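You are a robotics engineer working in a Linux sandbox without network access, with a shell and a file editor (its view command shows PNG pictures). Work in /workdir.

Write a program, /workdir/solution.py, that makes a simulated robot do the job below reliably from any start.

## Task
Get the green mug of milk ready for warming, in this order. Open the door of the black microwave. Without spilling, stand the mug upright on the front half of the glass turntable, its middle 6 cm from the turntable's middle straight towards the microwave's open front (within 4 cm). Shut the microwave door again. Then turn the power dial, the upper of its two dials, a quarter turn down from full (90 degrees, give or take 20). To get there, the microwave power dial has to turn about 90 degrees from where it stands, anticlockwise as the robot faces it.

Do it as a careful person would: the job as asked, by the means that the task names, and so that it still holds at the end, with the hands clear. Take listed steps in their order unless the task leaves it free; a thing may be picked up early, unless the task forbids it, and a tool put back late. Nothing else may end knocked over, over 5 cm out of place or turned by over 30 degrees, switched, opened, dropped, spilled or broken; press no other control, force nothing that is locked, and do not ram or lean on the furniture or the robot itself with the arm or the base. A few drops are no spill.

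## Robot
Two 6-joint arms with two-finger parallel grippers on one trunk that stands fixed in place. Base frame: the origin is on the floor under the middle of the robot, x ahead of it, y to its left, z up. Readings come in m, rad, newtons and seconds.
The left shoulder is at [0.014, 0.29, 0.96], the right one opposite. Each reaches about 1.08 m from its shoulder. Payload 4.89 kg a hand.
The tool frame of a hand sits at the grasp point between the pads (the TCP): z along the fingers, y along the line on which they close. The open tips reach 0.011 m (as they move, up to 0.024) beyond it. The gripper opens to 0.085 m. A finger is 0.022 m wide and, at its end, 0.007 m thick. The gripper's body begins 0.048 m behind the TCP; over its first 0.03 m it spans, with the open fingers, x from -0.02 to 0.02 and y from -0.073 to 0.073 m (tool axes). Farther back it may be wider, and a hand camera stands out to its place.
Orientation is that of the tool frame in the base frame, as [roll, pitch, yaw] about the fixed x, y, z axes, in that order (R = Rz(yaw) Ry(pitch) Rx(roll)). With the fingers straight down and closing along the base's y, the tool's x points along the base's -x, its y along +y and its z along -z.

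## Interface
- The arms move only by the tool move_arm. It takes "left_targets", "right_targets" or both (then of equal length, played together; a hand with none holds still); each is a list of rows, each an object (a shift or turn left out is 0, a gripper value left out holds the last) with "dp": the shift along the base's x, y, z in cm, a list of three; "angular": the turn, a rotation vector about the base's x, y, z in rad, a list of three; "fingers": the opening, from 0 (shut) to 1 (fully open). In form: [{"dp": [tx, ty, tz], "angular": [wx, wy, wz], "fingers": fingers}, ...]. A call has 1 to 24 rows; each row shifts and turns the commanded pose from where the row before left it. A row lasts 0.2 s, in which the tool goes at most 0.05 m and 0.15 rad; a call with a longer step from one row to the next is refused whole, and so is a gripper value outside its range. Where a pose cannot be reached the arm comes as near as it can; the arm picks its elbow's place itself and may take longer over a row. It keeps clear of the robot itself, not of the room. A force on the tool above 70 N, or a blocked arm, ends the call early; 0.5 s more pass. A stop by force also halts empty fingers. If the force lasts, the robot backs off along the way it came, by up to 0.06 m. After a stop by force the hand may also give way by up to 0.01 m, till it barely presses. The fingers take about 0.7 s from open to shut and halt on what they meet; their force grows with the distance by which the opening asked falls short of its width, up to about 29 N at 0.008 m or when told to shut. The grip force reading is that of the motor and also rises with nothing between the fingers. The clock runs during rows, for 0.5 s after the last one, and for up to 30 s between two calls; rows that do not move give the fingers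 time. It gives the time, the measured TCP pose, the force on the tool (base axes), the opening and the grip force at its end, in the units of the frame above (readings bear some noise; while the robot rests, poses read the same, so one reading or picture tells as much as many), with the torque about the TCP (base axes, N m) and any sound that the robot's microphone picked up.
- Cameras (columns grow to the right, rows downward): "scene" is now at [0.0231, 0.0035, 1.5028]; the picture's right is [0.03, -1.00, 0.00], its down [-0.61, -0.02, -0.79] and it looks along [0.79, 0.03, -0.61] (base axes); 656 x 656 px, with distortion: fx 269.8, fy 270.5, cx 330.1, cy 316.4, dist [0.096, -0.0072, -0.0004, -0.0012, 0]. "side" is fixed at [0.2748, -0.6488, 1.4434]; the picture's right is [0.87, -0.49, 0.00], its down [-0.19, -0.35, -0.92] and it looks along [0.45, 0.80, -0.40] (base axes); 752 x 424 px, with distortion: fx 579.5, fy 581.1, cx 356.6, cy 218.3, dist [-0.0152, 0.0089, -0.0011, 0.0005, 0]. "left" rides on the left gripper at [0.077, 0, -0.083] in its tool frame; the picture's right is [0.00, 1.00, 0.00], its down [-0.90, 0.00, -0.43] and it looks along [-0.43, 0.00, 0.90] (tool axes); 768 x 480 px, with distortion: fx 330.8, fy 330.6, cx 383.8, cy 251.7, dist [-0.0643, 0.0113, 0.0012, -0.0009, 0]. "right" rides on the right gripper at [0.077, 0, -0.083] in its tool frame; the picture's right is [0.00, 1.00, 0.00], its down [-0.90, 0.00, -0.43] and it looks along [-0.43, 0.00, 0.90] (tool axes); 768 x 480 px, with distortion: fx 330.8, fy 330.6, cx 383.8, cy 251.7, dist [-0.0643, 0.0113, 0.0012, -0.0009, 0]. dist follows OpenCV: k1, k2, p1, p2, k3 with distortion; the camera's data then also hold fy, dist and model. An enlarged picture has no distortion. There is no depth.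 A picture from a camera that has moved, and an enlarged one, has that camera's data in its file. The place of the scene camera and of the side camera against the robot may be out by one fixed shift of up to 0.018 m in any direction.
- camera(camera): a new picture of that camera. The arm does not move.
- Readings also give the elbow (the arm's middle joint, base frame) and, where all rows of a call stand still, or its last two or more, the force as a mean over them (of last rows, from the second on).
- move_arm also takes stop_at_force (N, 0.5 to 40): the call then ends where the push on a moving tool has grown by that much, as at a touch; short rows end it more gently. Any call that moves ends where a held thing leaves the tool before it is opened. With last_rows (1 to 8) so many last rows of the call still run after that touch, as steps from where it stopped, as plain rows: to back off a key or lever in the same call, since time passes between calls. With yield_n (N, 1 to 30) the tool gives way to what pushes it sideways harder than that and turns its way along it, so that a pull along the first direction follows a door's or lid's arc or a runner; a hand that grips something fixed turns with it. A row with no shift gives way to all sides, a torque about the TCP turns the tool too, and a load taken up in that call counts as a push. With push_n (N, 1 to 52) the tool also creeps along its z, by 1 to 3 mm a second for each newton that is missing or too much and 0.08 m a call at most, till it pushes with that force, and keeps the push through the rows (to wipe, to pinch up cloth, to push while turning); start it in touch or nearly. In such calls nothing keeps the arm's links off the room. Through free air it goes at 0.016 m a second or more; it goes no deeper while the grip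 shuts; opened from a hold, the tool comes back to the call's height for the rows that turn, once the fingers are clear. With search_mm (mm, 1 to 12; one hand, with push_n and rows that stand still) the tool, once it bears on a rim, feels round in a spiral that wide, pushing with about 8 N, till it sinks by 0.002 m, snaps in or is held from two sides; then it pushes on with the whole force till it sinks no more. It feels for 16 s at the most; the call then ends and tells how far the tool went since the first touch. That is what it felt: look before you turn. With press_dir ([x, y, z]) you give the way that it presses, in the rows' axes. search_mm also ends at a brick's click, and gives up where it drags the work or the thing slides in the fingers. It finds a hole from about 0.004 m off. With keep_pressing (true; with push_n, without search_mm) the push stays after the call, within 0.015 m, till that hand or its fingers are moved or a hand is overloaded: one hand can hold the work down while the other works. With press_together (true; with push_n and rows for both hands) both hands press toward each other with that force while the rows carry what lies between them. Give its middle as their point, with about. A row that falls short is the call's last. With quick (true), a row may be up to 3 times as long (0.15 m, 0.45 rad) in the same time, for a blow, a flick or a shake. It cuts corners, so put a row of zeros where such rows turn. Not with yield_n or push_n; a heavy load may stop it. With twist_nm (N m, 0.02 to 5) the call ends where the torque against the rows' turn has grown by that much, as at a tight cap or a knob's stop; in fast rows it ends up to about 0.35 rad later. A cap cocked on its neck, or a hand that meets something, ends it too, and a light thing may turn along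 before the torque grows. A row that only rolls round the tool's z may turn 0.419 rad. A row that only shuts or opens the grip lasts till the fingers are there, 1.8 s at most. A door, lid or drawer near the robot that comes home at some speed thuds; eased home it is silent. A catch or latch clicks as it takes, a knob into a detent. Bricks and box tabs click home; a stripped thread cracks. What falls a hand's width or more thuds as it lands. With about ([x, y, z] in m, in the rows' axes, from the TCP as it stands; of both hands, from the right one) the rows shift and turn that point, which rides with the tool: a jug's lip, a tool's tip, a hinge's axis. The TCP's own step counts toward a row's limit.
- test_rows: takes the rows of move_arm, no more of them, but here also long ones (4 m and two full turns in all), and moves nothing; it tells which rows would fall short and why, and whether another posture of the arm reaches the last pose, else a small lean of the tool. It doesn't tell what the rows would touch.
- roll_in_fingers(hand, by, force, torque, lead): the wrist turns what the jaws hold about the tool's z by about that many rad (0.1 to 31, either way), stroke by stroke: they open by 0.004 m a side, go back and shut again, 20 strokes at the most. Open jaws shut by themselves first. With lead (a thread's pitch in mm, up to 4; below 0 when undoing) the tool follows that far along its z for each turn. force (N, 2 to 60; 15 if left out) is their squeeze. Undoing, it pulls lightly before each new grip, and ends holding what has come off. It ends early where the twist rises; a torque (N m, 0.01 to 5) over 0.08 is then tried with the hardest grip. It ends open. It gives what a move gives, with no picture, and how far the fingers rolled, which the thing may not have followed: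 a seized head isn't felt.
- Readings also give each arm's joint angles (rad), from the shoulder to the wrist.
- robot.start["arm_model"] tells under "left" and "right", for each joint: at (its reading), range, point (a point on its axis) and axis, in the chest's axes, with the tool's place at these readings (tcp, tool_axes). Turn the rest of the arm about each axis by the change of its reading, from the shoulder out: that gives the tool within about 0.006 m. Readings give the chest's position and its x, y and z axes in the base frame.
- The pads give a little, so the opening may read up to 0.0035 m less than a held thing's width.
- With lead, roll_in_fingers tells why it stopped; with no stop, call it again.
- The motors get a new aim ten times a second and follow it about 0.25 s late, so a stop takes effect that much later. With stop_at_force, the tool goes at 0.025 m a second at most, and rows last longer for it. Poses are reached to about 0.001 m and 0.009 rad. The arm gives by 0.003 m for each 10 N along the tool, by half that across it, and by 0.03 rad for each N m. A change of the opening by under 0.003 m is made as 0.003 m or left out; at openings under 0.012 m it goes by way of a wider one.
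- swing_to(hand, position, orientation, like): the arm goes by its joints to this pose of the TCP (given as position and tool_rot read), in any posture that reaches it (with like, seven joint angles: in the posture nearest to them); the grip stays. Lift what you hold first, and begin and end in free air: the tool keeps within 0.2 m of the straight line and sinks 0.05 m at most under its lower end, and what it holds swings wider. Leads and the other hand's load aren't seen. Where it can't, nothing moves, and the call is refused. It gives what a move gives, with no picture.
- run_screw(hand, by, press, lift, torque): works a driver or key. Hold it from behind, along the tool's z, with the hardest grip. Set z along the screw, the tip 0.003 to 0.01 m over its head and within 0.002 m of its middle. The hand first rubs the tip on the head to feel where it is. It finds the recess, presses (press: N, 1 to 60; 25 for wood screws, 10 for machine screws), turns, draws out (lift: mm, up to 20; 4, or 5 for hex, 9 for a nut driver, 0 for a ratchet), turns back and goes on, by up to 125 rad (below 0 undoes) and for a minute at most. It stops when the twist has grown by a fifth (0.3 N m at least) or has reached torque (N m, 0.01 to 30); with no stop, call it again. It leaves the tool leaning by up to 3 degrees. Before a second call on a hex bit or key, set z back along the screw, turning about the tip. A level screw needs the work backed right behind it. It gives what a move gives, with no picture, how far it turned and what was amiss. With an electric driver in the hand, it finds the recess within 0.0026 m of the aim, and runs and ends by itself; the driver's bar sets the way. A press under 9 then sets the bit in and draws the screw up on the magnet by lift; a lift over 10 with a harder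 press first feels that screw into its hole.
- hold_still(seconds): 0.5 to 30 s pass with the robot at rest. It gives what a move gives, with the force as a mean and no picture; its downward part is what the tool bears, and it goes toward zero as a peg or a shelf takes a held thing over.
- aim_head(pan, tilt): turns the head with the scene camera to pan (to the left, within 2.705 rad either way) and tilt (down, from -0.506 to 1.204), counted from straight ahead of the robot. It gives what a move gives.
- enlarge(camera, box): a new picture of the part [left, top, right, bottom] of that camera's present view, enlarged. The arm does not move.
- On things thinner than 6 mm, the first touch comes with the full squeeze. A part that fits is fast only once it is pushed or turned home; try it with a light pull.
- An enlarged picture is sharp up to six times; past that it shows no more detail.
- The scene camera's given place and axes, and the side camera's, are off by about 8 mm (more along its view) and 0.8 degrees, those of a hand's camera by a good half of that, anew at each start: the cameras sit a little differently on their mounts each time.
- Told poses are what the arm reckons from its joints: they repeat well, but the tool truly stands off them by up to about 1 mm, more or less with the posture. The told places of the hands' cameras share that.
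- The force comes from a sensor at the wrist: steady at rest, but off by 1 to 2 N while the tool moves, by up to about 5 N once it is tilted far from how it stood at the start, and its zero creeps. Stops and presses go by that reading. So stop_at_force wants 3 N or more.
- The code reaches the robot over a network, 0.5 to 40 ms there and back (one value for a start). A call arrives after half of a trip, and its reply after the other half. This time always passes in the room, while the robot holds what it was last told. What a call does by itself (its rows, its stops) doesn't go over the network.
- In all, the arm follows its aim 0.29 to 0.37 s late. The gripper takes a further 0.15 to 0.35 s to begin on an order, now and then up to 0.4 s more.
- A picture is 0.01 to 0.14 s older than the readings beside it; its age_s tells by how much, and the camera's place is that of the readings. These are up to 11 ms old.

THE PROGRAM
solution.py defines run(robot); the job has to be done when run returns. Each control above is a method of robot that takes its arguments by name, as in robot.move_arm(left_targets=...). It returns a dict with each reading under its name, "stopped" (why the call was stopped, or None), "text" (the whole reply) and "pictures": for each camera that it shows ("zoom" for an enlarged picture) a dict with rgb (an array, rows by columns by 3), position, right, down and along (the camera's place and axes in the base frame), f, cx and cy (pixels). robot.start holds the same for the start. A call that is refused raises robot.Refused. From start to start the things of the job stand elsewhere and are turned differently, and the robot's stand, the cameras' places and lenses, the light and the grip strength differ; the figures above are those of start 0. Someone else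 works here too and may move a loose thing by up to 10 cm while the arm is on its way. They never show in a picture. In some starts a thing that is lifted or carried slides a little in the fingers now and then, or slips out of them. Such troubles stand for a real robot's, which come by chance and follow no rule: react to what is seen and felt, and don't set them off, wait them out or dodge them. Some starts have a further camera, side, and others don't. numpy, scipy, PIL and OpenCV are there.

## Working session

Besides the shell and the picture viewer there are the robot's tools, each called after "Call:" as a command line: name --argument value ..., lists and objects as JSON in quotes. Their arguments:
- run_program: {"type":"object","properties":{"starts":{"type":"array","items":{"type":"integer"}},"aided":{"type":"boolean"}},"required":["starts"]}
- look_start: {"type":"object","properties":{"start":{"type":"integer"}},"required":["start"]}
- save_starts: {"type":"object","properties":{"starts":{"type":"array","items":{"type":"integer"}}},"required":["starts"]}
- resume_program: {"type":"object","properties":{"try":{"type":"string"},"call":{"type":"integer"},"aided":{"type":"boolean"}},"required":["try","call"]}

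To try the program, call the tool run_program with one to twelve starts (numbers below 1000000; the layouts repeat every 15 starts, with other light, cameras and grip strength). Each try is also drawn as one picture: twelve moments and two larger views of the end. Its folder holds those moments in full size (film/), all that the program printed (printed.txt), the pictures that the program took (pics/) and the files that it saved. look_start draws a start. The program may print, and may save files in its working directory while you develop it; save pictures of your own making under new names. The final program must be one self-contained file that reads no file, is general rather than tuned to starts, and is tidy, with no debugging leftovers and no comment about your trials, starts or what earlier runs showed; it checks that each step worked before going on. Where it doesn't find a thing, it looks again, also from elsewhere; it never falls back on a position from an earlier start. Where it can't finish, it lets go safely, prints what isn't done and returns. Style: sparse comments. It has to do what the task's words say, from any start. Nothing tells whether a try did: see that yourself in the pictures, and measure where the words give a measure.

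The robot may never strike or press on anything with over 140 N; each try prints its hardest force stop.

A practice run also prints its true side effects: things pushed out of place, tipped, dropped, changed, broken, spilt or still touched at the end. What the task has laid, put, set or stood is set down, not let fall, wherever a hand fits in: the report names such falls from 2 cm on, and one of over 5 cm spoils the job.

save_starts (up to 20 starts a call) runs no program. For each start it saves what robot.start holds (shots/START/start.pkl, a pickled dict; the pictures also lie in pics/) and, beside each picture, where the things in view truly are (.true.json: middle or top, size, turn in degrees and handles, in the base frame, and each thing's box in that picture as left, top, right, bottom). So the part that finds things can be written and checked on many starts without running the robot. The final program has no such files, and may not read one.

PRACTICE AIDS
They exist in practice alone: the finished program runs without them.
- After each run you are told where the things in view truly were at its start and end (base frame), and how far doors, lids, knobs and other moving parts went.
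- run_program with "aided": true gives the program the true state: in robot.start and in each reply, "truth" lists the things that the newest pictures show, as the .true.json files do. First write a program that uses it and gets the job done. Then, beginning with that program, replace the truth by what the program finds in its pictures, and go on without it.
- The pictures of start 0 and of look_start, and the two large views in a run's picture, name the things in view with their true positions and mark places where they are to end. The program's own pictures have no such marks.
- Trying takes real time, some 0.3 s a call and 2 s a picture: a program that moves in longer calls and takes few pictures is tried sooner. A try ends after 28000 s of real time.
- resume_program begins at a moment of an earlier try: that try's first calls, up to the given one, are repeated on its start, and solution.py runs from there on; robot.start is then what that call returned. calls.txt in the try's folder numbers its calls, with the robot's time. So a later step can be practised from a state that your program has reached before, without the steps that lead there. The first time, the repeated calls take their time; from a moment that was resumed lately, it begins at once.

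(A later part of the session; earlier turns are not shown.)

```bash
cd /workdir; ls; ls dev runs | head -80; cat dev/p0_head.py
```

```text
dev
pics
runs
shots
solution.py
start0
dev:
cam0.py
e1.py
e2.py
e3.py
lib0.py
mont.py
p0_head.py
p1_vision.py
tv.py

runs:
002_start0
003_start0
004_start1
004_start11
004_start12
004_start13
004_start14
004_start2
004_start3
004_start5
004_start6
004_start9
"""Stand the mug of milk in the microwave, shut the door and turn the power dial down.

The left hand brings the mug to the counter's corner with its handle turned away, and the right
hand takes it there from the side. The left hand works the door; the right one sets the mug on
the turntable and then turns the dial. Things are found by fitting their outlines to the pictures.
"""
import itertools

import cv2
import numpy as np
from scipy import ndimage
from scipy.optimize import least_squares
from scipy.spatial.transform import Rotation

rad = np.radians
X, Y, Z = np.eye(3)

MUG_RADIUS, MUG_HEIGHT, MUG_LIP = 0.039, 0.095, 0.0374

# The microwave's own frame: origin at the foot of the door's hinge, x inward, y to the left.
OVEN_SIZE, OVEN_FEET = np.array([0.36, -0.455, 0.26]), 0.008
BAR, BAR_RADIUS, BAR_LENGTH = np.array([-0.038, -0.317, 0.133]), 0.006, 0.16
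POWER_DIAL, TIMER_DIAL = np.array([-0.0185, -0.4015, 0.186]), np.array([-0.0185, -0.4015, 0.089])
DIAL_RADIUS, RIB_HEIGHT = 0.019, 0.011
PLATE, PLATE_RADIUS, PLATE_LIP = np.array([0.18, -0.18, 0.044]), 0.134, 0.004
CEILING = 0.232

PAD_TIP, PAD_HALF, OPENING = 0.0115, 0.0097, 0.085


class Trouble(Exception):
    """A step did not work."""


def unit(v):
    return v / np.maximum(np.linalg.norm(v, axis=-1, keepdims=True), 1e-12)


def wrap(angle):
    return (angle + np.pi) % (2 * np.pi) - np.pi


def turn(axis, angle):
    return Rotation.from_rotvec(axis * angle).as_matrix()


def heading(angle):
    return np.stack([np.cos(angle), np.sin(angle), np.zeros_like(angle)], axis=-1)


def bearing(v):
    return np.arctan2(v[1], v[0])


def grid(*axes):
    return np.stack(np.meshgrid(*axes, indexing="ij"), axis=-1)


def placed(pose, points):
    """Points of a thing that stands at pose (x, y, z, yaw), in the base frame."""
    return pose[:3] + np.asarray(points) @ turn(Z, pose[3]).T
```

```bash
cd /workdir; cat dev/p1_vision.py
```

```text
class View:
    """A picture with its camera. Hidden are the convex bodies, given by their corners."""

    def __init__(self, picture, shift=0.0, hidden=(), cast=None):
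        self.origin = np.array(picture["position"]) + shift
        self.axes = np.array([picture["right"], picture["down"], picture["along"]])
        self.focal = np.array([picture["f"], picture.get("fy", picture["f"])])
        self.centre = np.array([picture["cx"], picture["cy"]])
        self.dist = np.array(picture.get("dist", np.zeros(5)), float)
        rgb = cv2.GaussianBlur(np.asarray(picture["rgb"], np.float32), (0, 0), 0.9)
        grey = rgb.mean(axis=2)
        self.light = np.sqrt(grey / np.percentile(grey, 80))
        lit = rgb[grey >= np.median(grey)]
        self.cast = np.median(lit / lit.mean(axis=1, keepdims=True), axis=0) if cast is None else cast
        red, green, blue = (rgb / self.cast).transpose(2, 0, 1)
        excess = green - np.maximum(red, 0.8 * blue)
        self.green = np.maximum(excess / (0.3 * cv2.blur(grey, (41, 41)) + 6), -0.1)
        self.warm = 2 * (red - blue) / (red + 20)
        self.clear = np.ones(grey.shape, np.float32)
        for corners in hidden:
            outline = cv2.convexHull(self.project(corners).astype(np.int32))
            cv2.fillConvexPoly(self.clear, outline, 0.0)

    def project(self, points):
        local = (points - self.origin) @ self.axes.T
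        depth = np.maximum(local[..., 2], 1e-3)
        x, y = np.clip(local[..., 0] / depth, -9, 9), np.clip(local[..., 1] / depth, -9, 9)
        k1, k2, p1, p2, k3 = self.dist
        r2 = np.minimum(x * x + y * y, 3.5)
        gain = 1 + r2 * (k1 + r2 * (k2 + r2 * k3))
        u = x * gain + 2 * p1 * x * y + p2 * (r2 + 2 * x * x)
        v = y * gain + 2 * p2 * x * y + p1 * (r2 + 2 * y * y)
        return np.stack([u, v], axis=-1) * self.focal + self.centre

    def ray(self, pixel):
        point = ((np.array(pixel, float) - self.centre) / self.focal).reshape(1, 1, 2)
        return unit(np.append(cv2.undistortPoints(point, np.eye(3), self.dist), 1) @ self.axes)

    def read(self, channel, pixels):
        return ndimage.map_coordinates(getattr(self, channel), [pixels[..., 1], pixels[..., 0]], order=1)

    def box(self, point, radius):
        middle = self.project(point)
        half = np.abs(self.project(point + radius * self.axes[:2]) - middle).max()
        size = np.array(self.clear.shape[::-1])
        half = min(half, size.min() / 2 - 1)
        middle = np.clip(middle, half, size - half - 1)
        return [int(v) for v in (*(middle - half), *(middle + half))]


# An outline is an array of samples: a point, its tangent, and the side where the channel is higher.
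def line(start, end, side, count):
    points = np.linspace(start, end, 2 * count + 1)[1::2]
    return np.stack(np.broadcast_arrays(points, unit(np.subtract(end, start)), side), axis=1)


def arc(centre, radius, angles, outward=1, first=X, second=Y):
    cos, sin = np.cos(angles)[:, None], np.sin(angles)[:, None]
    radial = cos * first + sin * second
    return np.stack([centre + radius * radial, cos * second - sin * first, outward * radial], axis=1)


def moved(parts, position, rotation):
    outline = np.concatenate(parts) @ rotation.T
    outline[:, 0] += position
    return outline


def normals(view, outline):
    pixels = view.project(outline[:, 0])
    along, side = (view.project(outline[:, 0] + 1e-4 * outline[:, k]) - pixels for k in (1, 2))
    across = unit(along[:, ::-1] * [1, -1])
    return pixels, across * np.sign(np.sum(across * side, axis=1, keepdims=True))


def best_shift(view, channel, outline, shifts, margin):
    """The shift of the outline that gives the best contrast across it."""
    _, across = normals(view, outline)
    points = outline[:, 0] + shifts.reshape(-1, 1, 3)
    pixels = view.project(points)
    step = across * margin * view.focal[0] / np.linalg.norm(points - view.origin, axis=-1, keepdims=True)
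    contrast = view.read(channel, pixels + step) - view.read(channel, pixels - step)
    contrast *= view.read("clear", pixels + step) * view.read("clear", pixels - step)
    return shifts.reshape(-1, 3)[np.clip(contrast, -0.4, 0.4).mean(axis=1).argmax()]


def find_edges(view, channel, outline, span):
    """For each sample: its normal, the edge found along it, whether there is one, and if it shows."""
    pixels, across = normals(view, outline)
    steps = np.arange(-span - 1.5, span + 1.6, 0.5)
    probes = pixels[:, None] + steps[:, None] * across[:, None]
    values = view.read(channel, probes)
    clear = view.read("clear", probes) > 0.99
    slope = (values[:, 4:] - values[:, :-4]) * clear[:, 4:] * clear[:, :-4] / 2
    steps = steps[2:-2]
    rows = np.arange(len(pixels))
    peak = (slope * np.exp(-0.5 * (steps / span) ** 2))[:, 1:-1].argmax(axis=1) + 1
    before, top, after = (slope[rows, peak + k] for k in (-1, 0, 1))
    offset = steps[peak] + np.clip(0.25 * (after - before) / np.maximum(2 * top - before - after, 1e-6), -1, 1)
    shown = view.read("clear", pixels) > 0.99
    return across, pixels + offset[:, None] * across, shown & (top > 0.022), shown


def fit(views, channel, model, guess, spread, spans):
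    """Fit model(state, eye, settled) to the views. Gives the state and the share of it that matches."""
    guess = state = np.array(guess, float)
    for span in spans:
        settled = state
        found = [find_edges(view, channel, model(state, view.origin, settled), span) for view in views]

        def misses(trial):
            return np.concatenate([
                np.sum((view.project(model(trial, view.origin, settled)[:, 0]) - edge) * across, axis=1)[good]
                for view, (across, edge, good, _) in zip(views, found)])

        state = least_squares(lambda trial: np.append(misses(trial), (trial - guess) / spread), state,
                              loss="cauchy", f_scale=max(0.7, span / 4), x_scale=spread, max_nfev=12).x
    shown = sum(entry[3].sum() for entry in found)
    return state, np.sum(np.abs(misses(state)) < 2) / max(shown, 25)


def finger_bodies(gap, position, rotation):
    """Corners of boxes round the fingers, their links and the palm."""
    half = gap / 2
    tip = PAD_TIP + 0.002 + 0.013 * np.sqrt(max(0.0, 1 - (gap / OPENING) ** 2))
    boxes = [((-0.02, 0.02), (-0.07, 0.07), (-0.06, -0.04))]
    for sign in (-1, 1):
        boxes.append(((-0.013, 0.013), (sign * (half - 0.001), sign * (half + 0.018)), (-0.04, tip)))
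        boxes.append(((-0.02, 0.02), (sign * (half - 0.008), sign * 0.08), (-0.06, tip - 0.036)))
    return [position + np.array(list(itertools.product(*box))) @ rotation.T for box in boxes]


def camera_error(picture, position, rotation):
    """How far a hand's camera sits from its told place, in tool axes, judged by the open fingers."""
    parts = []
    for sign in (-1, 1):
        y = sign * OPENING / 2
        parts += [line([PAD_HALF, y + sign * 0.001, PAD_TIP], [PAD_HALF, y + sign * 0.006, PAD_TIP], Z, 8),
                  line([0.008, y, PAD_TIP], [-0.008, y, PAD_TIP], Z, 12),
                  line([-PAD_HALF, y, 0.007], [-PAD_HALF, y, -0.02], -X, 12)]
    view = View(picture)

    def model(error, *_):
        return moved(parts, position - rotation @ error, rotation)

    steps = np.arange(-0.015, 0.0151, 0.0015)
    shift = best_shift(view, "light", model(np.zeros(3)), grid(steps, steps, steps), 0.0012)
    return fit([view], "light", model, -shift @ rotation, np.full(3, 0.01), (6, 3))


def bar_outline(middle, eye):
    across, half = unit(np.cross(Z, eye - middle)), BAR_LENGTH / 2 * Z
    return np.concatenate([line(middle + BAR_RADIUS * side - half, middle + BAR_RADIUS * side + half, -side, 20)
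                           for side in (across, -across)])


def oven_outline(pose, eye, settled):
    eye = (eye - settled[:3]) @ turn(Z, settled[3])
    middle, half = OVEN_SIZE / 2, np.abs(OVEN_SIZE) / 2
    parts = []
    for one, other in itertools.combinations([X, Y, Z, -X, -Y, -Z], 2):
        facing = [(eye - middle - half * face) @ face > 0 for face in (one, other)]
        if one @ other == 0 and facing[0] != facing[1]:
            centre, reach = middle + half * (one + other), half * np.cross(one, other)
            parts.append(line(centre - reach, centre + reach, one + other, int(np.linalg.norm(reach) / 0.007)))
    parts.append(bar_outline(BAR, eye))
    for dial in (POWER_DIAL, TIMER_DIAL):
        parts.append(arc(dial, DIAL_RADIUS, rad(np.arange(15, 360, 30)), -1, Y, Z))
    return moved(parts, pose[:3], turn(Z, pose[3]))


def fit_oven(views, guess, spans):
    return fit(views, "light", oven_outline, guess, np.array([0.05, 0.05, 0.05, 0.1]), spans)


def spot_oven(view):
    """Search the room ahead of the robot for the microwave."""
    centre = np.array([0.8, 0.15, 0.85, 0.0])
    shifts = grid(np.arange(-0.3, 0.31, 0.03), np.arange(-0.45, 0.46, 0.02), np.arange(-0.14, 0.15, 0.02))
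    shift = best_shift(view, "light", oven_outline(centre, view.origin, centre)[::2], shifts, 0.018)
    return fit_oven([view], centre + np.append(shift, 0), (10, 6, 3))


def mug_outline(rim, eye, settled):
    """The borders of the mug's green glaze, given the middle of its rim."""
    towards = eye - settled
    facing, distance = bearing(towards), np.hypot(*towards[:2])
    wide = np.arccos(min(1.0, MUG_RADIUS / max(distance, 1e-6)))
    from_above = towards[2] > 0.9 * distance
    lip = np.pi if from_above else wide + 0.2
    parts = [arc(rim, MUG_LIP, facing + np.linspace(-lip, lip, 40))]
    if from_above:
        parts.append(arc(rim - 0.002 * Z, MUG_RADIUS, facing + np.linspace(wide, 2 * np.pi - wide, 24), -1))
    if wide > 0.5:
        for radial in heading(facing + np.array([-wide, wide])):
            top = rim + MUG_RADIUS * radial
            parts.append(line(top, top - 0.85 * MUG_HEIGHT * Z, -radial, 14))
        foot = facing + 0.8 * np.linspace(-wide, wide, 10)
        parts.append(arc(rim + (0.006 - MUG_HEIGHT) * Z, MUG_RADIUS - 0.001, foot, -1))
    return np.concatenate(parts)


def fit_mug(view, rim, radius=0.0):
    """The middle of the standing mug's rim, sought within the radius round a guess."""
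    if radius:
        steps = np.arange(-radius, radius, 0.004)
        rim = rim + best_shift(view, "green", mug_outline(rim, view.origin, rim), grid(steps, steps, [0.0]), 0.003)
    return fit([view], "green", mug_outline, rim, np.full(3, 0.03), (14, 8, 4, 3))


def fit_held_mug(view, position, rotation):
    """The rim's middle of the mug between the fingers, its lean about their line, and the match."""
    angles = bearing(view.origin - position) + rad(np.linspace(-95, 95, 50))

    def model(state, *_):
        return moved([arc(0 * Z, MUG_LIP, angles)], state[:3], turn(rotation[:, 1], state[3]))

    guess = np.append(position, 0.0)
    guess[:3] += best_shift(view, "green", model(guess), np.arange(-0.015, 0.056, 0.001)[:, None] * Z, 0.0015)
    state, match = fit([view], "green", model, guess, np.array([0.002, 0.002, 0.03, 0.05]), (24, 14, 8, 4))
    return state[:3], state[3], match


def green_spots(view):
    """Where the rim would be for each green patch that is seen from the side, largest first."""
    labels, count = ndimage.label(ndimage.binary_fill_holes(view.green * view.clear > 0.45))
    depth = ndimage.distance_transform_edt(labels)
    spots = []
    for label in range(1, count + 1):
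        patch = depth * (labels == label)
        if patch.max() >= 3.5:
            pixel = np.array(ndimage.center_of_mass(patch > 0.8 * patch.max())[::-1])
            ray = view.ray(pixel)
            distance = 0.93 * MUG_RADIUS / np.linalg.norm(view.ray(pixel + [patch.max(), 0]) - ray)
            wall = view.origin + (distance - MUG_RADIUS) * ray
            spots.append((patch.max(), wall + MUG_RADIUS * unit(ray * [1, 1, 0]) + MUG_HEIGHT / 2 * Z))
    return [rim for _, rim in sorted(spots, key=lambda spot: -spot[0])]


def handle_bearing(view, rim):
    """The way that the mug's handle points: that whose drawing covers the green beside the body."""
    ring = (MUG_RADIUS + 0.003) * heading(rad(np.arange(0, 360, 10)))
    body = view.project(rim + np.concatenate([ring, ring - MUG_HEIGHT * Z]))
    gain = np.where(view.green > 0.3, 1, -0.7).astype(np.float32) * view.clear
    cv2.fillConvexPoly(gain, cv2.convexHull(body.astype(np.int32)), 0.0)
    bow = rad(np.linspace(-90, 90, 13))[:, None]
    width = max(1, round(0.01 * view.focal[0] / np.linalg.norm(rim - view.origin)))
    angles, scores = rad(np.arange(0, 360, 4)), []
    for angle in angles:
        curve = rim + (MUG_RADIUS + 0.033 * np.cos(bow)) * heading(angle) + (0.03 * np.sin(bow) - 0.043) * Z
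        drawing = cv2.polylines(np.zeros(gain.shape, np.uint8), [view.project(curve).astype(np.int32)], False, 1, width)
        scores.append(gain[drawing > 0].sum())
    return wrap(angles[ndimage.gaussian_filter1d(np.array(scores), 2, mode="wrap").argmax()])


def counter_corner(view, rim, yaw):
    """The front right corner of the speckled top under the mug, and how clearly it stands out."""
    xs, ys = np.arange(0.04, -0.42, -0.0015), np.arange(0.1, -0.46, -0.0015)
    local = grid(xs, ys, [-MUG_HEIGHT])[:, :, 0]
    points = placed(np.append(rim, yaw), local)
    pixels = view.project(points)
    # The mixed derivative answers to speckle but not to edges and joints that run with the room.
    speckle = np.abs(ndimage.gaussian_filter(view.read("light", pixels), 1.0, order=(1, 1)))
    usable = ndimage.minimum_filter((view.read("clear", pixels) > 0.99) & (view.read("green", pixels) < 0.3), 9)
    from_mug = np.hypot(local[..., 0], local[..., 1])
    typical = np.percentile(speckle[usable & (from_mug < 0.11) & (local[..., 0] > -0.07)], 65)
    gain = (np.minimum(speckle / typical, 1) - 0.5) * usable
    row, column = np.unravel_index(gain.cumsum(axis=0).cumsum(axis=1).argmax(), gain.shape)
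    if min(row, column) < 20 or row > len(xs) - 25 or column > len(ys) - 25:
        return points[row, column], 0.0
    beyond = max(gain[row + 3:row + 25, :column].mean(), gain[:row, column + 3:column + 25].mean())
    return points[row, column], min(gain[:row, :column].mean(), -beyond)


def fit_plate(view, oven, spans):
    """The middle of the turntable's top."""
    top = placed(oven, PLATE)

    def model(middle, *_):
        return arc(np.append(middle, top[2] + PLATE_LIP), PLATE_RADIUS, rad(np.arange(0, 360, 5)))

    middle, match = fit([view], "warm", model, top[:2], np.full(2, 0.02), spans)
    return np.append(middle, top[2]), match


def fit_dial(view, oven):
    """The middle of the power dial's face."""
    def model(middle, *_):
        return arc(middle, DIAL_RADIUS, rad(np.arange(0, 360, 8)), -1, heading(oven[3] + np.pi / 2), Z)

    return fit([view], "light", model, placed(oven, POWER_DIAL), np.array([0.001, 0.01, 0.01]), (12, 6, 3))


def rib_angle(view, face, yaw):
    """How far the dial's rib lies anticlockwise from upright, modulo half a turn."""
    steps = np.linspace(0.02, -0.02, 101)
    local = grid([-RIB_HEIGHT], steps, steps)[0]
    patch = view.read("light", view.project(face + local @ turn(Z, yaw).T))
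    right, down = np.gradient(patch)
    inner = np.hypot(local[..., 1], local[..., 2]) < 0.011
    return -np.angle(np.sum((right + 1j * down)[inner] ** 2)) / 2


def door_pose(oven, angle):
    return oven - [0, 0, 0, angle]


def fit_door(view, oven, angles):
    """By which of these angles the door stands open, judged by its bar."""
    def model(state, eye, _=None):
        return bar_outline(placed(door_pose(oven, state[0]), BAR), eye)

    outline = model([np.median(angles)], view.origin)
    shifts = np.array([placed(door_pose(oven, angle), BAR) for angle in angles]) - outline[:, 0].mean(axis=0)
    shift = best_shift(view, "light", outline, shifts, 0.004)
    guess = angles[np.linalg.norm(shifts - shift, axis=1).argmin()]
    state, match = fit([view], "light", model, [guess], np.array([0.05]), (6, 3))
    return state[0], match
```

```bash
cd /workdir; cat dev/lib0.py; cat dev/e3.py
```

```text
import pickle
import numpy as np
import cv2
from scipy.spatial.transform import Rotation as Rot

UP = np.array([0.0, 0.0, 1.0])
rad = np.radians

def rz(a):
    return Rot.from_rotvec([0, 0, a]).as_matrix()

def level(yaw, pitch=0.0, roll=0.0):
    base = np.array([[0, 0, 1.0], [0, -1, 0], [1, 0, 0]])
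    return rz(yaw) @ Rot.from_rotvec([0, pitch, 0]).as_matrix() @ base @ rz(roll)

def down(yaw=0.0):
    return rz(yaw) @ np.diag([-1.0, 1, -1])

class Kin:
    def __init__(self, start, side):
        m = start['arm_model'][side]
        self.m = {k: np.array(v) for k, v in m.items()}
        self.chest = np.array(start['chest position'])
        self.s = 1 if side == 'left' else -1
        self.base = self.chest + self.m['point'][0]
    def fk(self, q):
        m = self.m
        p, R = m['tcp'].copy(), m['tool_axes'].T.copy()
        for i in range(6, -1, -1):
            r = Rot.from_rotvec(m['axis'][i] * (q[i] - m['at'][i])).as_matrix()
            p = m['point'][i] + r @ (p - m['point'][i]); R = r @ R
        return p + self.chest, R
    def ik(self, p, R, flip):
        M = np.array([1, self.s, 1.0])
        z, x = R[:, 2] * M, R[:, 0] * M
        w = (p - self.base) * M - 0.242 * z
        d = np.hypot(w[0], w[1])
        if d < 0.15: return None
        q1 = -np.arctan2(w[1], w[0]) - np.arcsin(0.134 / d)
        u = np.array([np.cos(q1), -np.sin(q1), 0]); n = np.array([np.sin(q1), np.cos(q1), 0])
        sg = -1 if flip else 1
        a = sg * np.cross(z, n); a /= np.linalg.norm(a)
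        q5 = sg * np.arccos(np.clip(-z @ n, -1, 1))
        w1 = w - 0.1 * a
        r, h = w1 @ u, w1[2]
        c = (r * r + h * h - 0.425 ** 2 - 0.392 ** 2) / (2 * 0.425 * 0.392)
        if abs(c) > 1: return None
        q3 = np.arccos(c)
        q2 = np.arctan2(r, h) - np.arctan2(0.392 * np.sin(q3), 0.425 + 0.392 * c)
        q4 = (q2 + q3 + np.pi / 2 - np.arctan2(a @ u, a[2]) + 1.3) % (2 * np.pi) - 1.3
        q6 = np.arctan2(np.cross(-a, x) @ -z, -a @ x)
        return np.array([q1, q2, 0, q3, q4, q5, q6])

class Arm:
    def __init__(self, ctx, side):
        self.c, self.side = ctx, side
        self.kin = Kin(ctx.model, side)
        self.cmd = None
    def get(self, k): return np.array(self.c.last[f'{self.side}_{k}'])
    @property
    def p(self): return self.get('position')
    @property
    def R(self): return Rot.from_euler('xyz', self.get('tool_rot')).as_matrix()
    def rows(self, rows, **o):
        return self.c.take(self.c.robot.move_arm(**{f'{self.side}_targets': rows}, **o))
    def follow(self, poses, fingers=None, **o):
        p, R = self.cmd or (self.p, self.R)
        rows = []
        for p2, R2 in poses:
            row = {'dp': ((p2 - p) * 100).tolist(), 'angular': Rot.from_matrix(R2 @ R.T).as_rotvec().tolist()}
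            if fingers is not None: row['fingers'] = fingers
            rows.append(row); p, R = p2, R2
        for i in range(0, len(rows), 24):
            r = self.rows(rows[i:i + 24], **o)
            if r['stopped']:
                print('STOP', r['stopped'][:110]); break
        self.cmd = None if r['stopped'] else (p, R)
        return r
    def move(self, p=None, R=None, v=0.04, w=0.13, **o):
        p0, R0 = self.cmd or (self.p, self.R)
        p = p0 if p is None else np.array(p, float); R = R0 if R is None else R
        rv = Rot.from_matrix(R @ R0.T).as_rotvec()
        n = int(max(1, np.ceil(np.linalg.norm(p - p0) / v), np.ceil(np.linalg.norm(rv) / w)))
        return self.follow([(p0 + (p - p0) * k / n, Rot.from_rotvec(rv * k / n).as_matrix() @ R0) for k in range(1, n + 1)], **o)
    def grip(self, f):
        return self.rows([{'fingers': f}, {}, {}, {}])
    def swing_q(self, q):
        p, R = self.kin.fk(q); self.cmd = None
        return self.c.take(self.c.robot.swing_to(hand=self.side, position=p.tolist(), orientation=Rot.from_matrix(R).as_euler('xyz').tolist(), like=list(map(float, q))))
    def swing(self, p, R, flip, parts=3):
        q0 = self.get('joint angles'); q1 = self.kin.ik(np.array(p), R, flip)
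        for k in range(1, parts + 1):
            r = self.swing_q(q0 + (q1 - q0) * k / parts)
            print('swing', self.side, r['t'], r['stopped'], self.p, self.get('joint angles'))
    def show(self, tag=''):
        l = self.c.last
        print(tag, 't', l['t'], 'p', self.p, 'F', self.get('contact_force'), 'T', self.get('wrist_torque'), 'gap', self.get('finger_gap'), self.get('gripper_force'))

class Ctx:
    def __init__(self, robot):
        self.robot, self.last = robot, dict(robot.start)
        self.model = robot.start
        self.L, self.Rr = Arm(self, 'left'), Arm(self, 'right')
    def take(self, r):
        self.last = r
        extra = [l for l in r['text'].split('\n') if not l.startswith(('left', 'right', 'chest', 'head ', 't:'))]
        if extra: print('   >>', r['t'], [e[:150] for e in extra])
        return r
    def snap(self, cam, name, box=None):
        r = self.robot.camera(camera=cam) if box is None else self.robot.enlarge(camera=cam, box=box)
        pic = r['pictures'][cam if box is None else 'zoom']
        pickle.dump({'pic': pic, 'truth': r.get('truth'), 'read': {k: v for k, v in self.last.items() if k != 'pictures'}}, open(name + '.pkl', 'wb'))
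        return pic

def thing(r, name):
    t = r['truth']
    t = t['things'] if isinstance(t, dict) and 'things' in t else t
    for x in t:
        if x['name'] == name: return x

import builtins
def print(*a):
    with open('log.txt', 'a') as f: builtins.print(*a, file=f)

def run(robot):
    np.set_printoptions(precision=4, suppress=True)
    c = Ctx(robot); L, R = c.L, c.Rr
    H = np.array(thing(robot.start, 'microwave door')['pivot']) * [1, 1, 0]
    def mug():
        m = thing(robot.camera(camera='scene'), 'mug') or thing(robot.camera(camera='left'), 'mug') or thing(robot.camera(camera='right'), 'mug')
        a = rad(m['yaw']); p = np.array(m['centre']) - 0.019 * np.array([np.cos(a), np.sin(a), 0]); p[2] = 0
        print('mug', c.last['t'], p, m['yaw'], m['tilt'], m['foot_top_z'])
        return p, a
    L.move([0.36, 0.47, 1.27], level(0, rad(125), np.pi)); c.snap('left', 'cl')
    R.move([0.36, -0.47, 1.27], level(0, rad(125), np.pi)); c.snap('right', 'cr')
    L.move([0.33, 0.55, 1.27], down())
    R.move([0.36, -0.55, 1.27], down())
    R.swing([0.45, -0.62, 1.27], level(0), True, 2)
    c.take(robot.aim_head(pan=0.1, tilt=0.6))
    pic = c.snap('scene', 'scene')
    def box(P, r):
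        v = np.array([pic['right'], pic['down'], pic['along']]) @ (P - pic['position'])
        u, w, h = pic['cx'] + pic['f'] * v[0] / v[2], pic['cy'] + pic['f'] * v[1] / v[2], pic['f'] * r / v[2]
        return [int(u - h), int(w - h), int(u + h), int(w + h)]
    BX = box(H + [0.08, -0.226, 1.0], 0.33)
    c.snap('scene', 'scenez', BX)
    M, a = mug()
    c.snap('scene', 'mugz', box(M + [0, 0, 0.96], 0.25))
    R.move(H + [-0.27, -0.23, 1.05], level(0)); R.show('A'); c.snap('right', 'ra')
    R.move(H + [-0.12, -0.36, 1.02], level(0)); c.snap('right', 'rb')
    R.move(H + [-0.22, -0.36, 1.05], level(rad(20)))
    L.move(M + [-0.12, -0.04, 1.2], down()); L.show('high'); c.snap('left', 'lh')
    M, a = mug()
    d = (rad(30) - a + np.pi) % (2 * np.pi) - np.pi
    g = min((g for g in rad(np.arange(-70, 71, 5)) if abs(np.sin(a - g)) < 0.75), key=lambda g: abs(g) + 2 * max(0, abs(g + d) - 2.2))
    print('g', g, 'd', d)
    L.move(M + [-0.02, 0, 1.1], down(g))
    L.move(M + [0, 0, 1.04], down(g)); c.snap('left', 'l0')
    M, a = mug()
    L.move(M + [0, 0, 1.03], down(g))
    L.move(M + [0, 0, 0.975], down(g), stop_at_force=5); L.show('down')
    L.grip(0); L.show('grip')
    L.move(L.p + [0, 0, 0.015], v=0.005); L.show('lift'); c.snap('left', 'l1')
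    S = H + [-0.112, 0.13, 0]
    L.move(S + [0, 0, 0.99], v=0.015); L.move(None, down(g + d / 2)); L.move(None, down(g + d)); L.show('turned')
    L.move(L.p - [0, 0, 0.024], v=0.001, stop_at_force=4); L.show('set')
    L.grip(1); L.move(L.p + [0, 0, 0.07], v=0.02); c.snap('left', 'l2')
    M, a = mug()
    L.move(L.p + [0, 0, 0.1], down((g + d) / 2))
    L.move([0.42, 0.5, 1.25], down())
    y = rad(30); f = rz(y)[:, 0]
    R.move(H + [-0.26, -0.2, 1.05], level(y)); R.show()
    R.move(M - 0.09 * f + [0, 0, 0.97], level(y)); R.show('pre'); c.snap('right', 'r0')
    M, a = mug()
    R.move(M - 0.04 * f + [0, 0, 0.97], level(y))
    R.move(M + 0.003 * f + [0, 0, 0.97], level(y), stop_at_force=5); R.show('at')
    R.grip(0); R.show('grip'); c.snap('right', 'r1')
    R.move(R.p + [0, 0, 0.015], v=0.005); R.show('lift'); mug()
    R.move(H + [-0.13, -0.1, 0.985], v=0.02); R.move(H + [-0.12, -0.5, 0.985], level(rad(20)), v=0.02); R.show('park'); c.snap('right', 'r2')
    G = H + [-0.038, -0.317, 1.02]; RG = level(rad(-25), rad(45), np.pi)
    L.move(H + [-0.25, -0.05, 1.2], RG, fingers=0.5)
    L.move(G - 0.08 * RG[:, 2], RG); L.show('pre handle'); c.snap('left', 'l3')
    G = G - 0.003 * RG[:, 2]
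    L.move(G, RG, stop_at_force=6); L.show('at handle')
    L.grip(0); L.show('grip'); c.snap('left', 'l4')
    arc = lambda t: (H + rz(-rad(t)) @ (G - H), rz(-rad(t)) @ RG)
    for t in (0.4, 0.8, 1.2, 1.6, 2, 2.5, 3, 5):
        L.follow([arc(t)]); L.show(f'open {t}')
    L.follow([arc(t) for t in np.arange(9, 46, 4)]); L.show('45')
    L.follow([arc(t) for t in np.arange(50, 91, 4)]); L.show('90')
    c.snap('scene', 's1z', BX)
    T = H + [0.18 - 0.069, -0.18, 0]
    R.move(T + [-0.2, 0, 0.98], level(0), v=0.02); R.show('front'); c.snap('right', 'r3')
    R.move(T + [-0.06, 0, 0.978], level(0), v=0.015); R.show('mouth')
    R.move(T + [0.003, 0, 0.978], level(0), v=0.005, stop_at_force=6); R.show('in'); c.snap('right', 'r4'); c.snap('side', 's3')
    R.move(R.p - [0, 0, 0.024], v=0.001, stop_at_force=4); R.show('set')
    R.grip(1); R.move(R.p - [0.09, 0, 0], v=0.015); R.show('out'); c.snap('right', 'r5')
    R.move(R.p - [0.12, 0, 0]); c.snap('right', 'r6'); c.snap('scene', 's4z', BX)
    R.move(H + [-0.2, -0.55, 1.04], level(rad(15)))
    L.follow([arc(t) for t in np.arange(86, 5, -4)]); L.show('6')
    for t in (3, 2, 1.5, 1, 0.5, 0, -0.5, -1, -1.5):
        L.follow([arc(t)]); L.show(f'shut {t}')
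    L.follow([arc(0)])
    L.grip(0.5); L.move(G - 0.08 * RG[:, 2], RG); L.move(H + [-0.25, -0.05, 1.2]); L.move([0.42, 0.5, 1.25], down())
    D = H + [0, -0.401, 1.044]
    R.move(D - [0.09, 0, 0], level(0), fingers=0.62); c.snap('right', 'r7')
    R.move(D - [0.028, 0, 0], level(0), stop_at_force=6); R.show('dial')
    R.grip(0); R.show('grip')
    for t in (15, 30, 45, 60, 75, 90):
        R.move(D - [0.028, 0, 0], level(0, 0, -rad(t))); R.show(f'dial {t}')
    R.grip(0.62); R.move(D - [0.09, 0, 0]); c.snap('right', 'r8'); R.move(None, level(0)); c.snap('right', 'r9')
```

```bash
cd /workdir; cat dev/tv.py; cat dev/mont.py
```

```text
import pickle,glob,time,sys
sys.path.insert(0,'/workdir/dev')
exec(open('/workdir/dev/p0_head.py').read()+open('/workdir/dev/p1_vision.py').read())
from mont import mont
np.set_printoptions(precision=1,suppress=True,linewidth=200)
def ld(d,n): return pickle.load(open(f'{d}/{n}.pkl','rb'))
def pose(x,side): return np.array(x['read'][side+'_position']),Rotation.from_euler('xyz',x['read'][side+'_tool_rot']).as_matrix()
def tr(x,n): return next((t for t in x['truth'] if t['name']==n),None)
_c={}
def cal(d,side):
    if (d,side) not in _c:
        x=ld(d,'c'+side[0]); _c[d,side]=camera_error(x['pic'],*pose(x,side))
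    return _c[d,side]
def hv(d,n,cast=None):
    side='left' if n[0]=='l' else 'right'; x=ld(d,n); p,R=pose(x,side)
    v=View(x['pic'],R@cal(d,side)[0],finger_bodies(x['read'][side+'_finger_gap'],p,R),cast); v.x=x; v.rgb=x['pic']['rgb']; v.p,v.R=p,R; return v
def sv(d,n,shift=0.0):
    x=ld(d,n); v=View(x['pic'],shift); v.x=x; v.rgb=x['pic']['rgb']; return v
def true_rim(x):
    m=tr(x,'mug'); p=np.array(m['centre'])-0.019*heading(rad(m['yaw'])); p[2]=m['foot_top_z'][1]; return p,m['yaw']
def true_oven(d):
    p=tr(ld(d,'scene'),'microwave door')['pivot']; return np.array([p[0],p[1],0.858,0])
def draw(v,o,g=0.7):
    im=np.ascontiguousarray((255*(v.rgb/255.)**g).astype(np.uint8)); im[v.clear<.5]//=2
    for u in v.project(o[:,0]): cv2.circle(im,(int(round(u[0]*8)),int(round(u[1]*8))),10,(255,0,255),-1,cv2.LINE_AA,3)
    return im
DS=[f'/workdir/runs/004_start{s}' for s in (1,2,3,5,6,9,11,12,13,14)]
OK=[d for d in DS if not d.endswith(('t3','t11'))]
import sys,pickle,cv2,numpy as np
def mont(ims,cols,w,out,h=None):
    h=h or int(w*0.625)
    t=[]
    for im in ims:
        s=min(w/im.shape[1],h/im.shape[0]); r=cv2.resize(im,None,fx=s,fy=s,interpolation=cv2.INTER_AREA if s<1 else cv2.INTER_CUBIC)[:h,:w]
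        if r.ndim==2: r=np.dstack([r]*3)
        c=np.zeros((h,w,3),np.uint8); c[:r.shape[0],:r.shape[1]]=r; t.append(c)
    while len(t)%cols: t.append(np.zeros((h,w,3),np.uint8))
    cv2.imwrite(out,np.vstack([np.hstack(t[i:i+cols]) for i in range(0,len(t),cols)])[...,::-1])
if __name__=='__main__':
    L=lambda n: cv2.imread(n)[...,::-1] if n.endswith('png') else pickle.load(open(n+'.pkl','rb'))['pic']['rgb']
    mont([L(n) for n in sys.argv[3:]],int(sys.argv[1]),int(sys.argv[2]),'/tmp/a.png')
```

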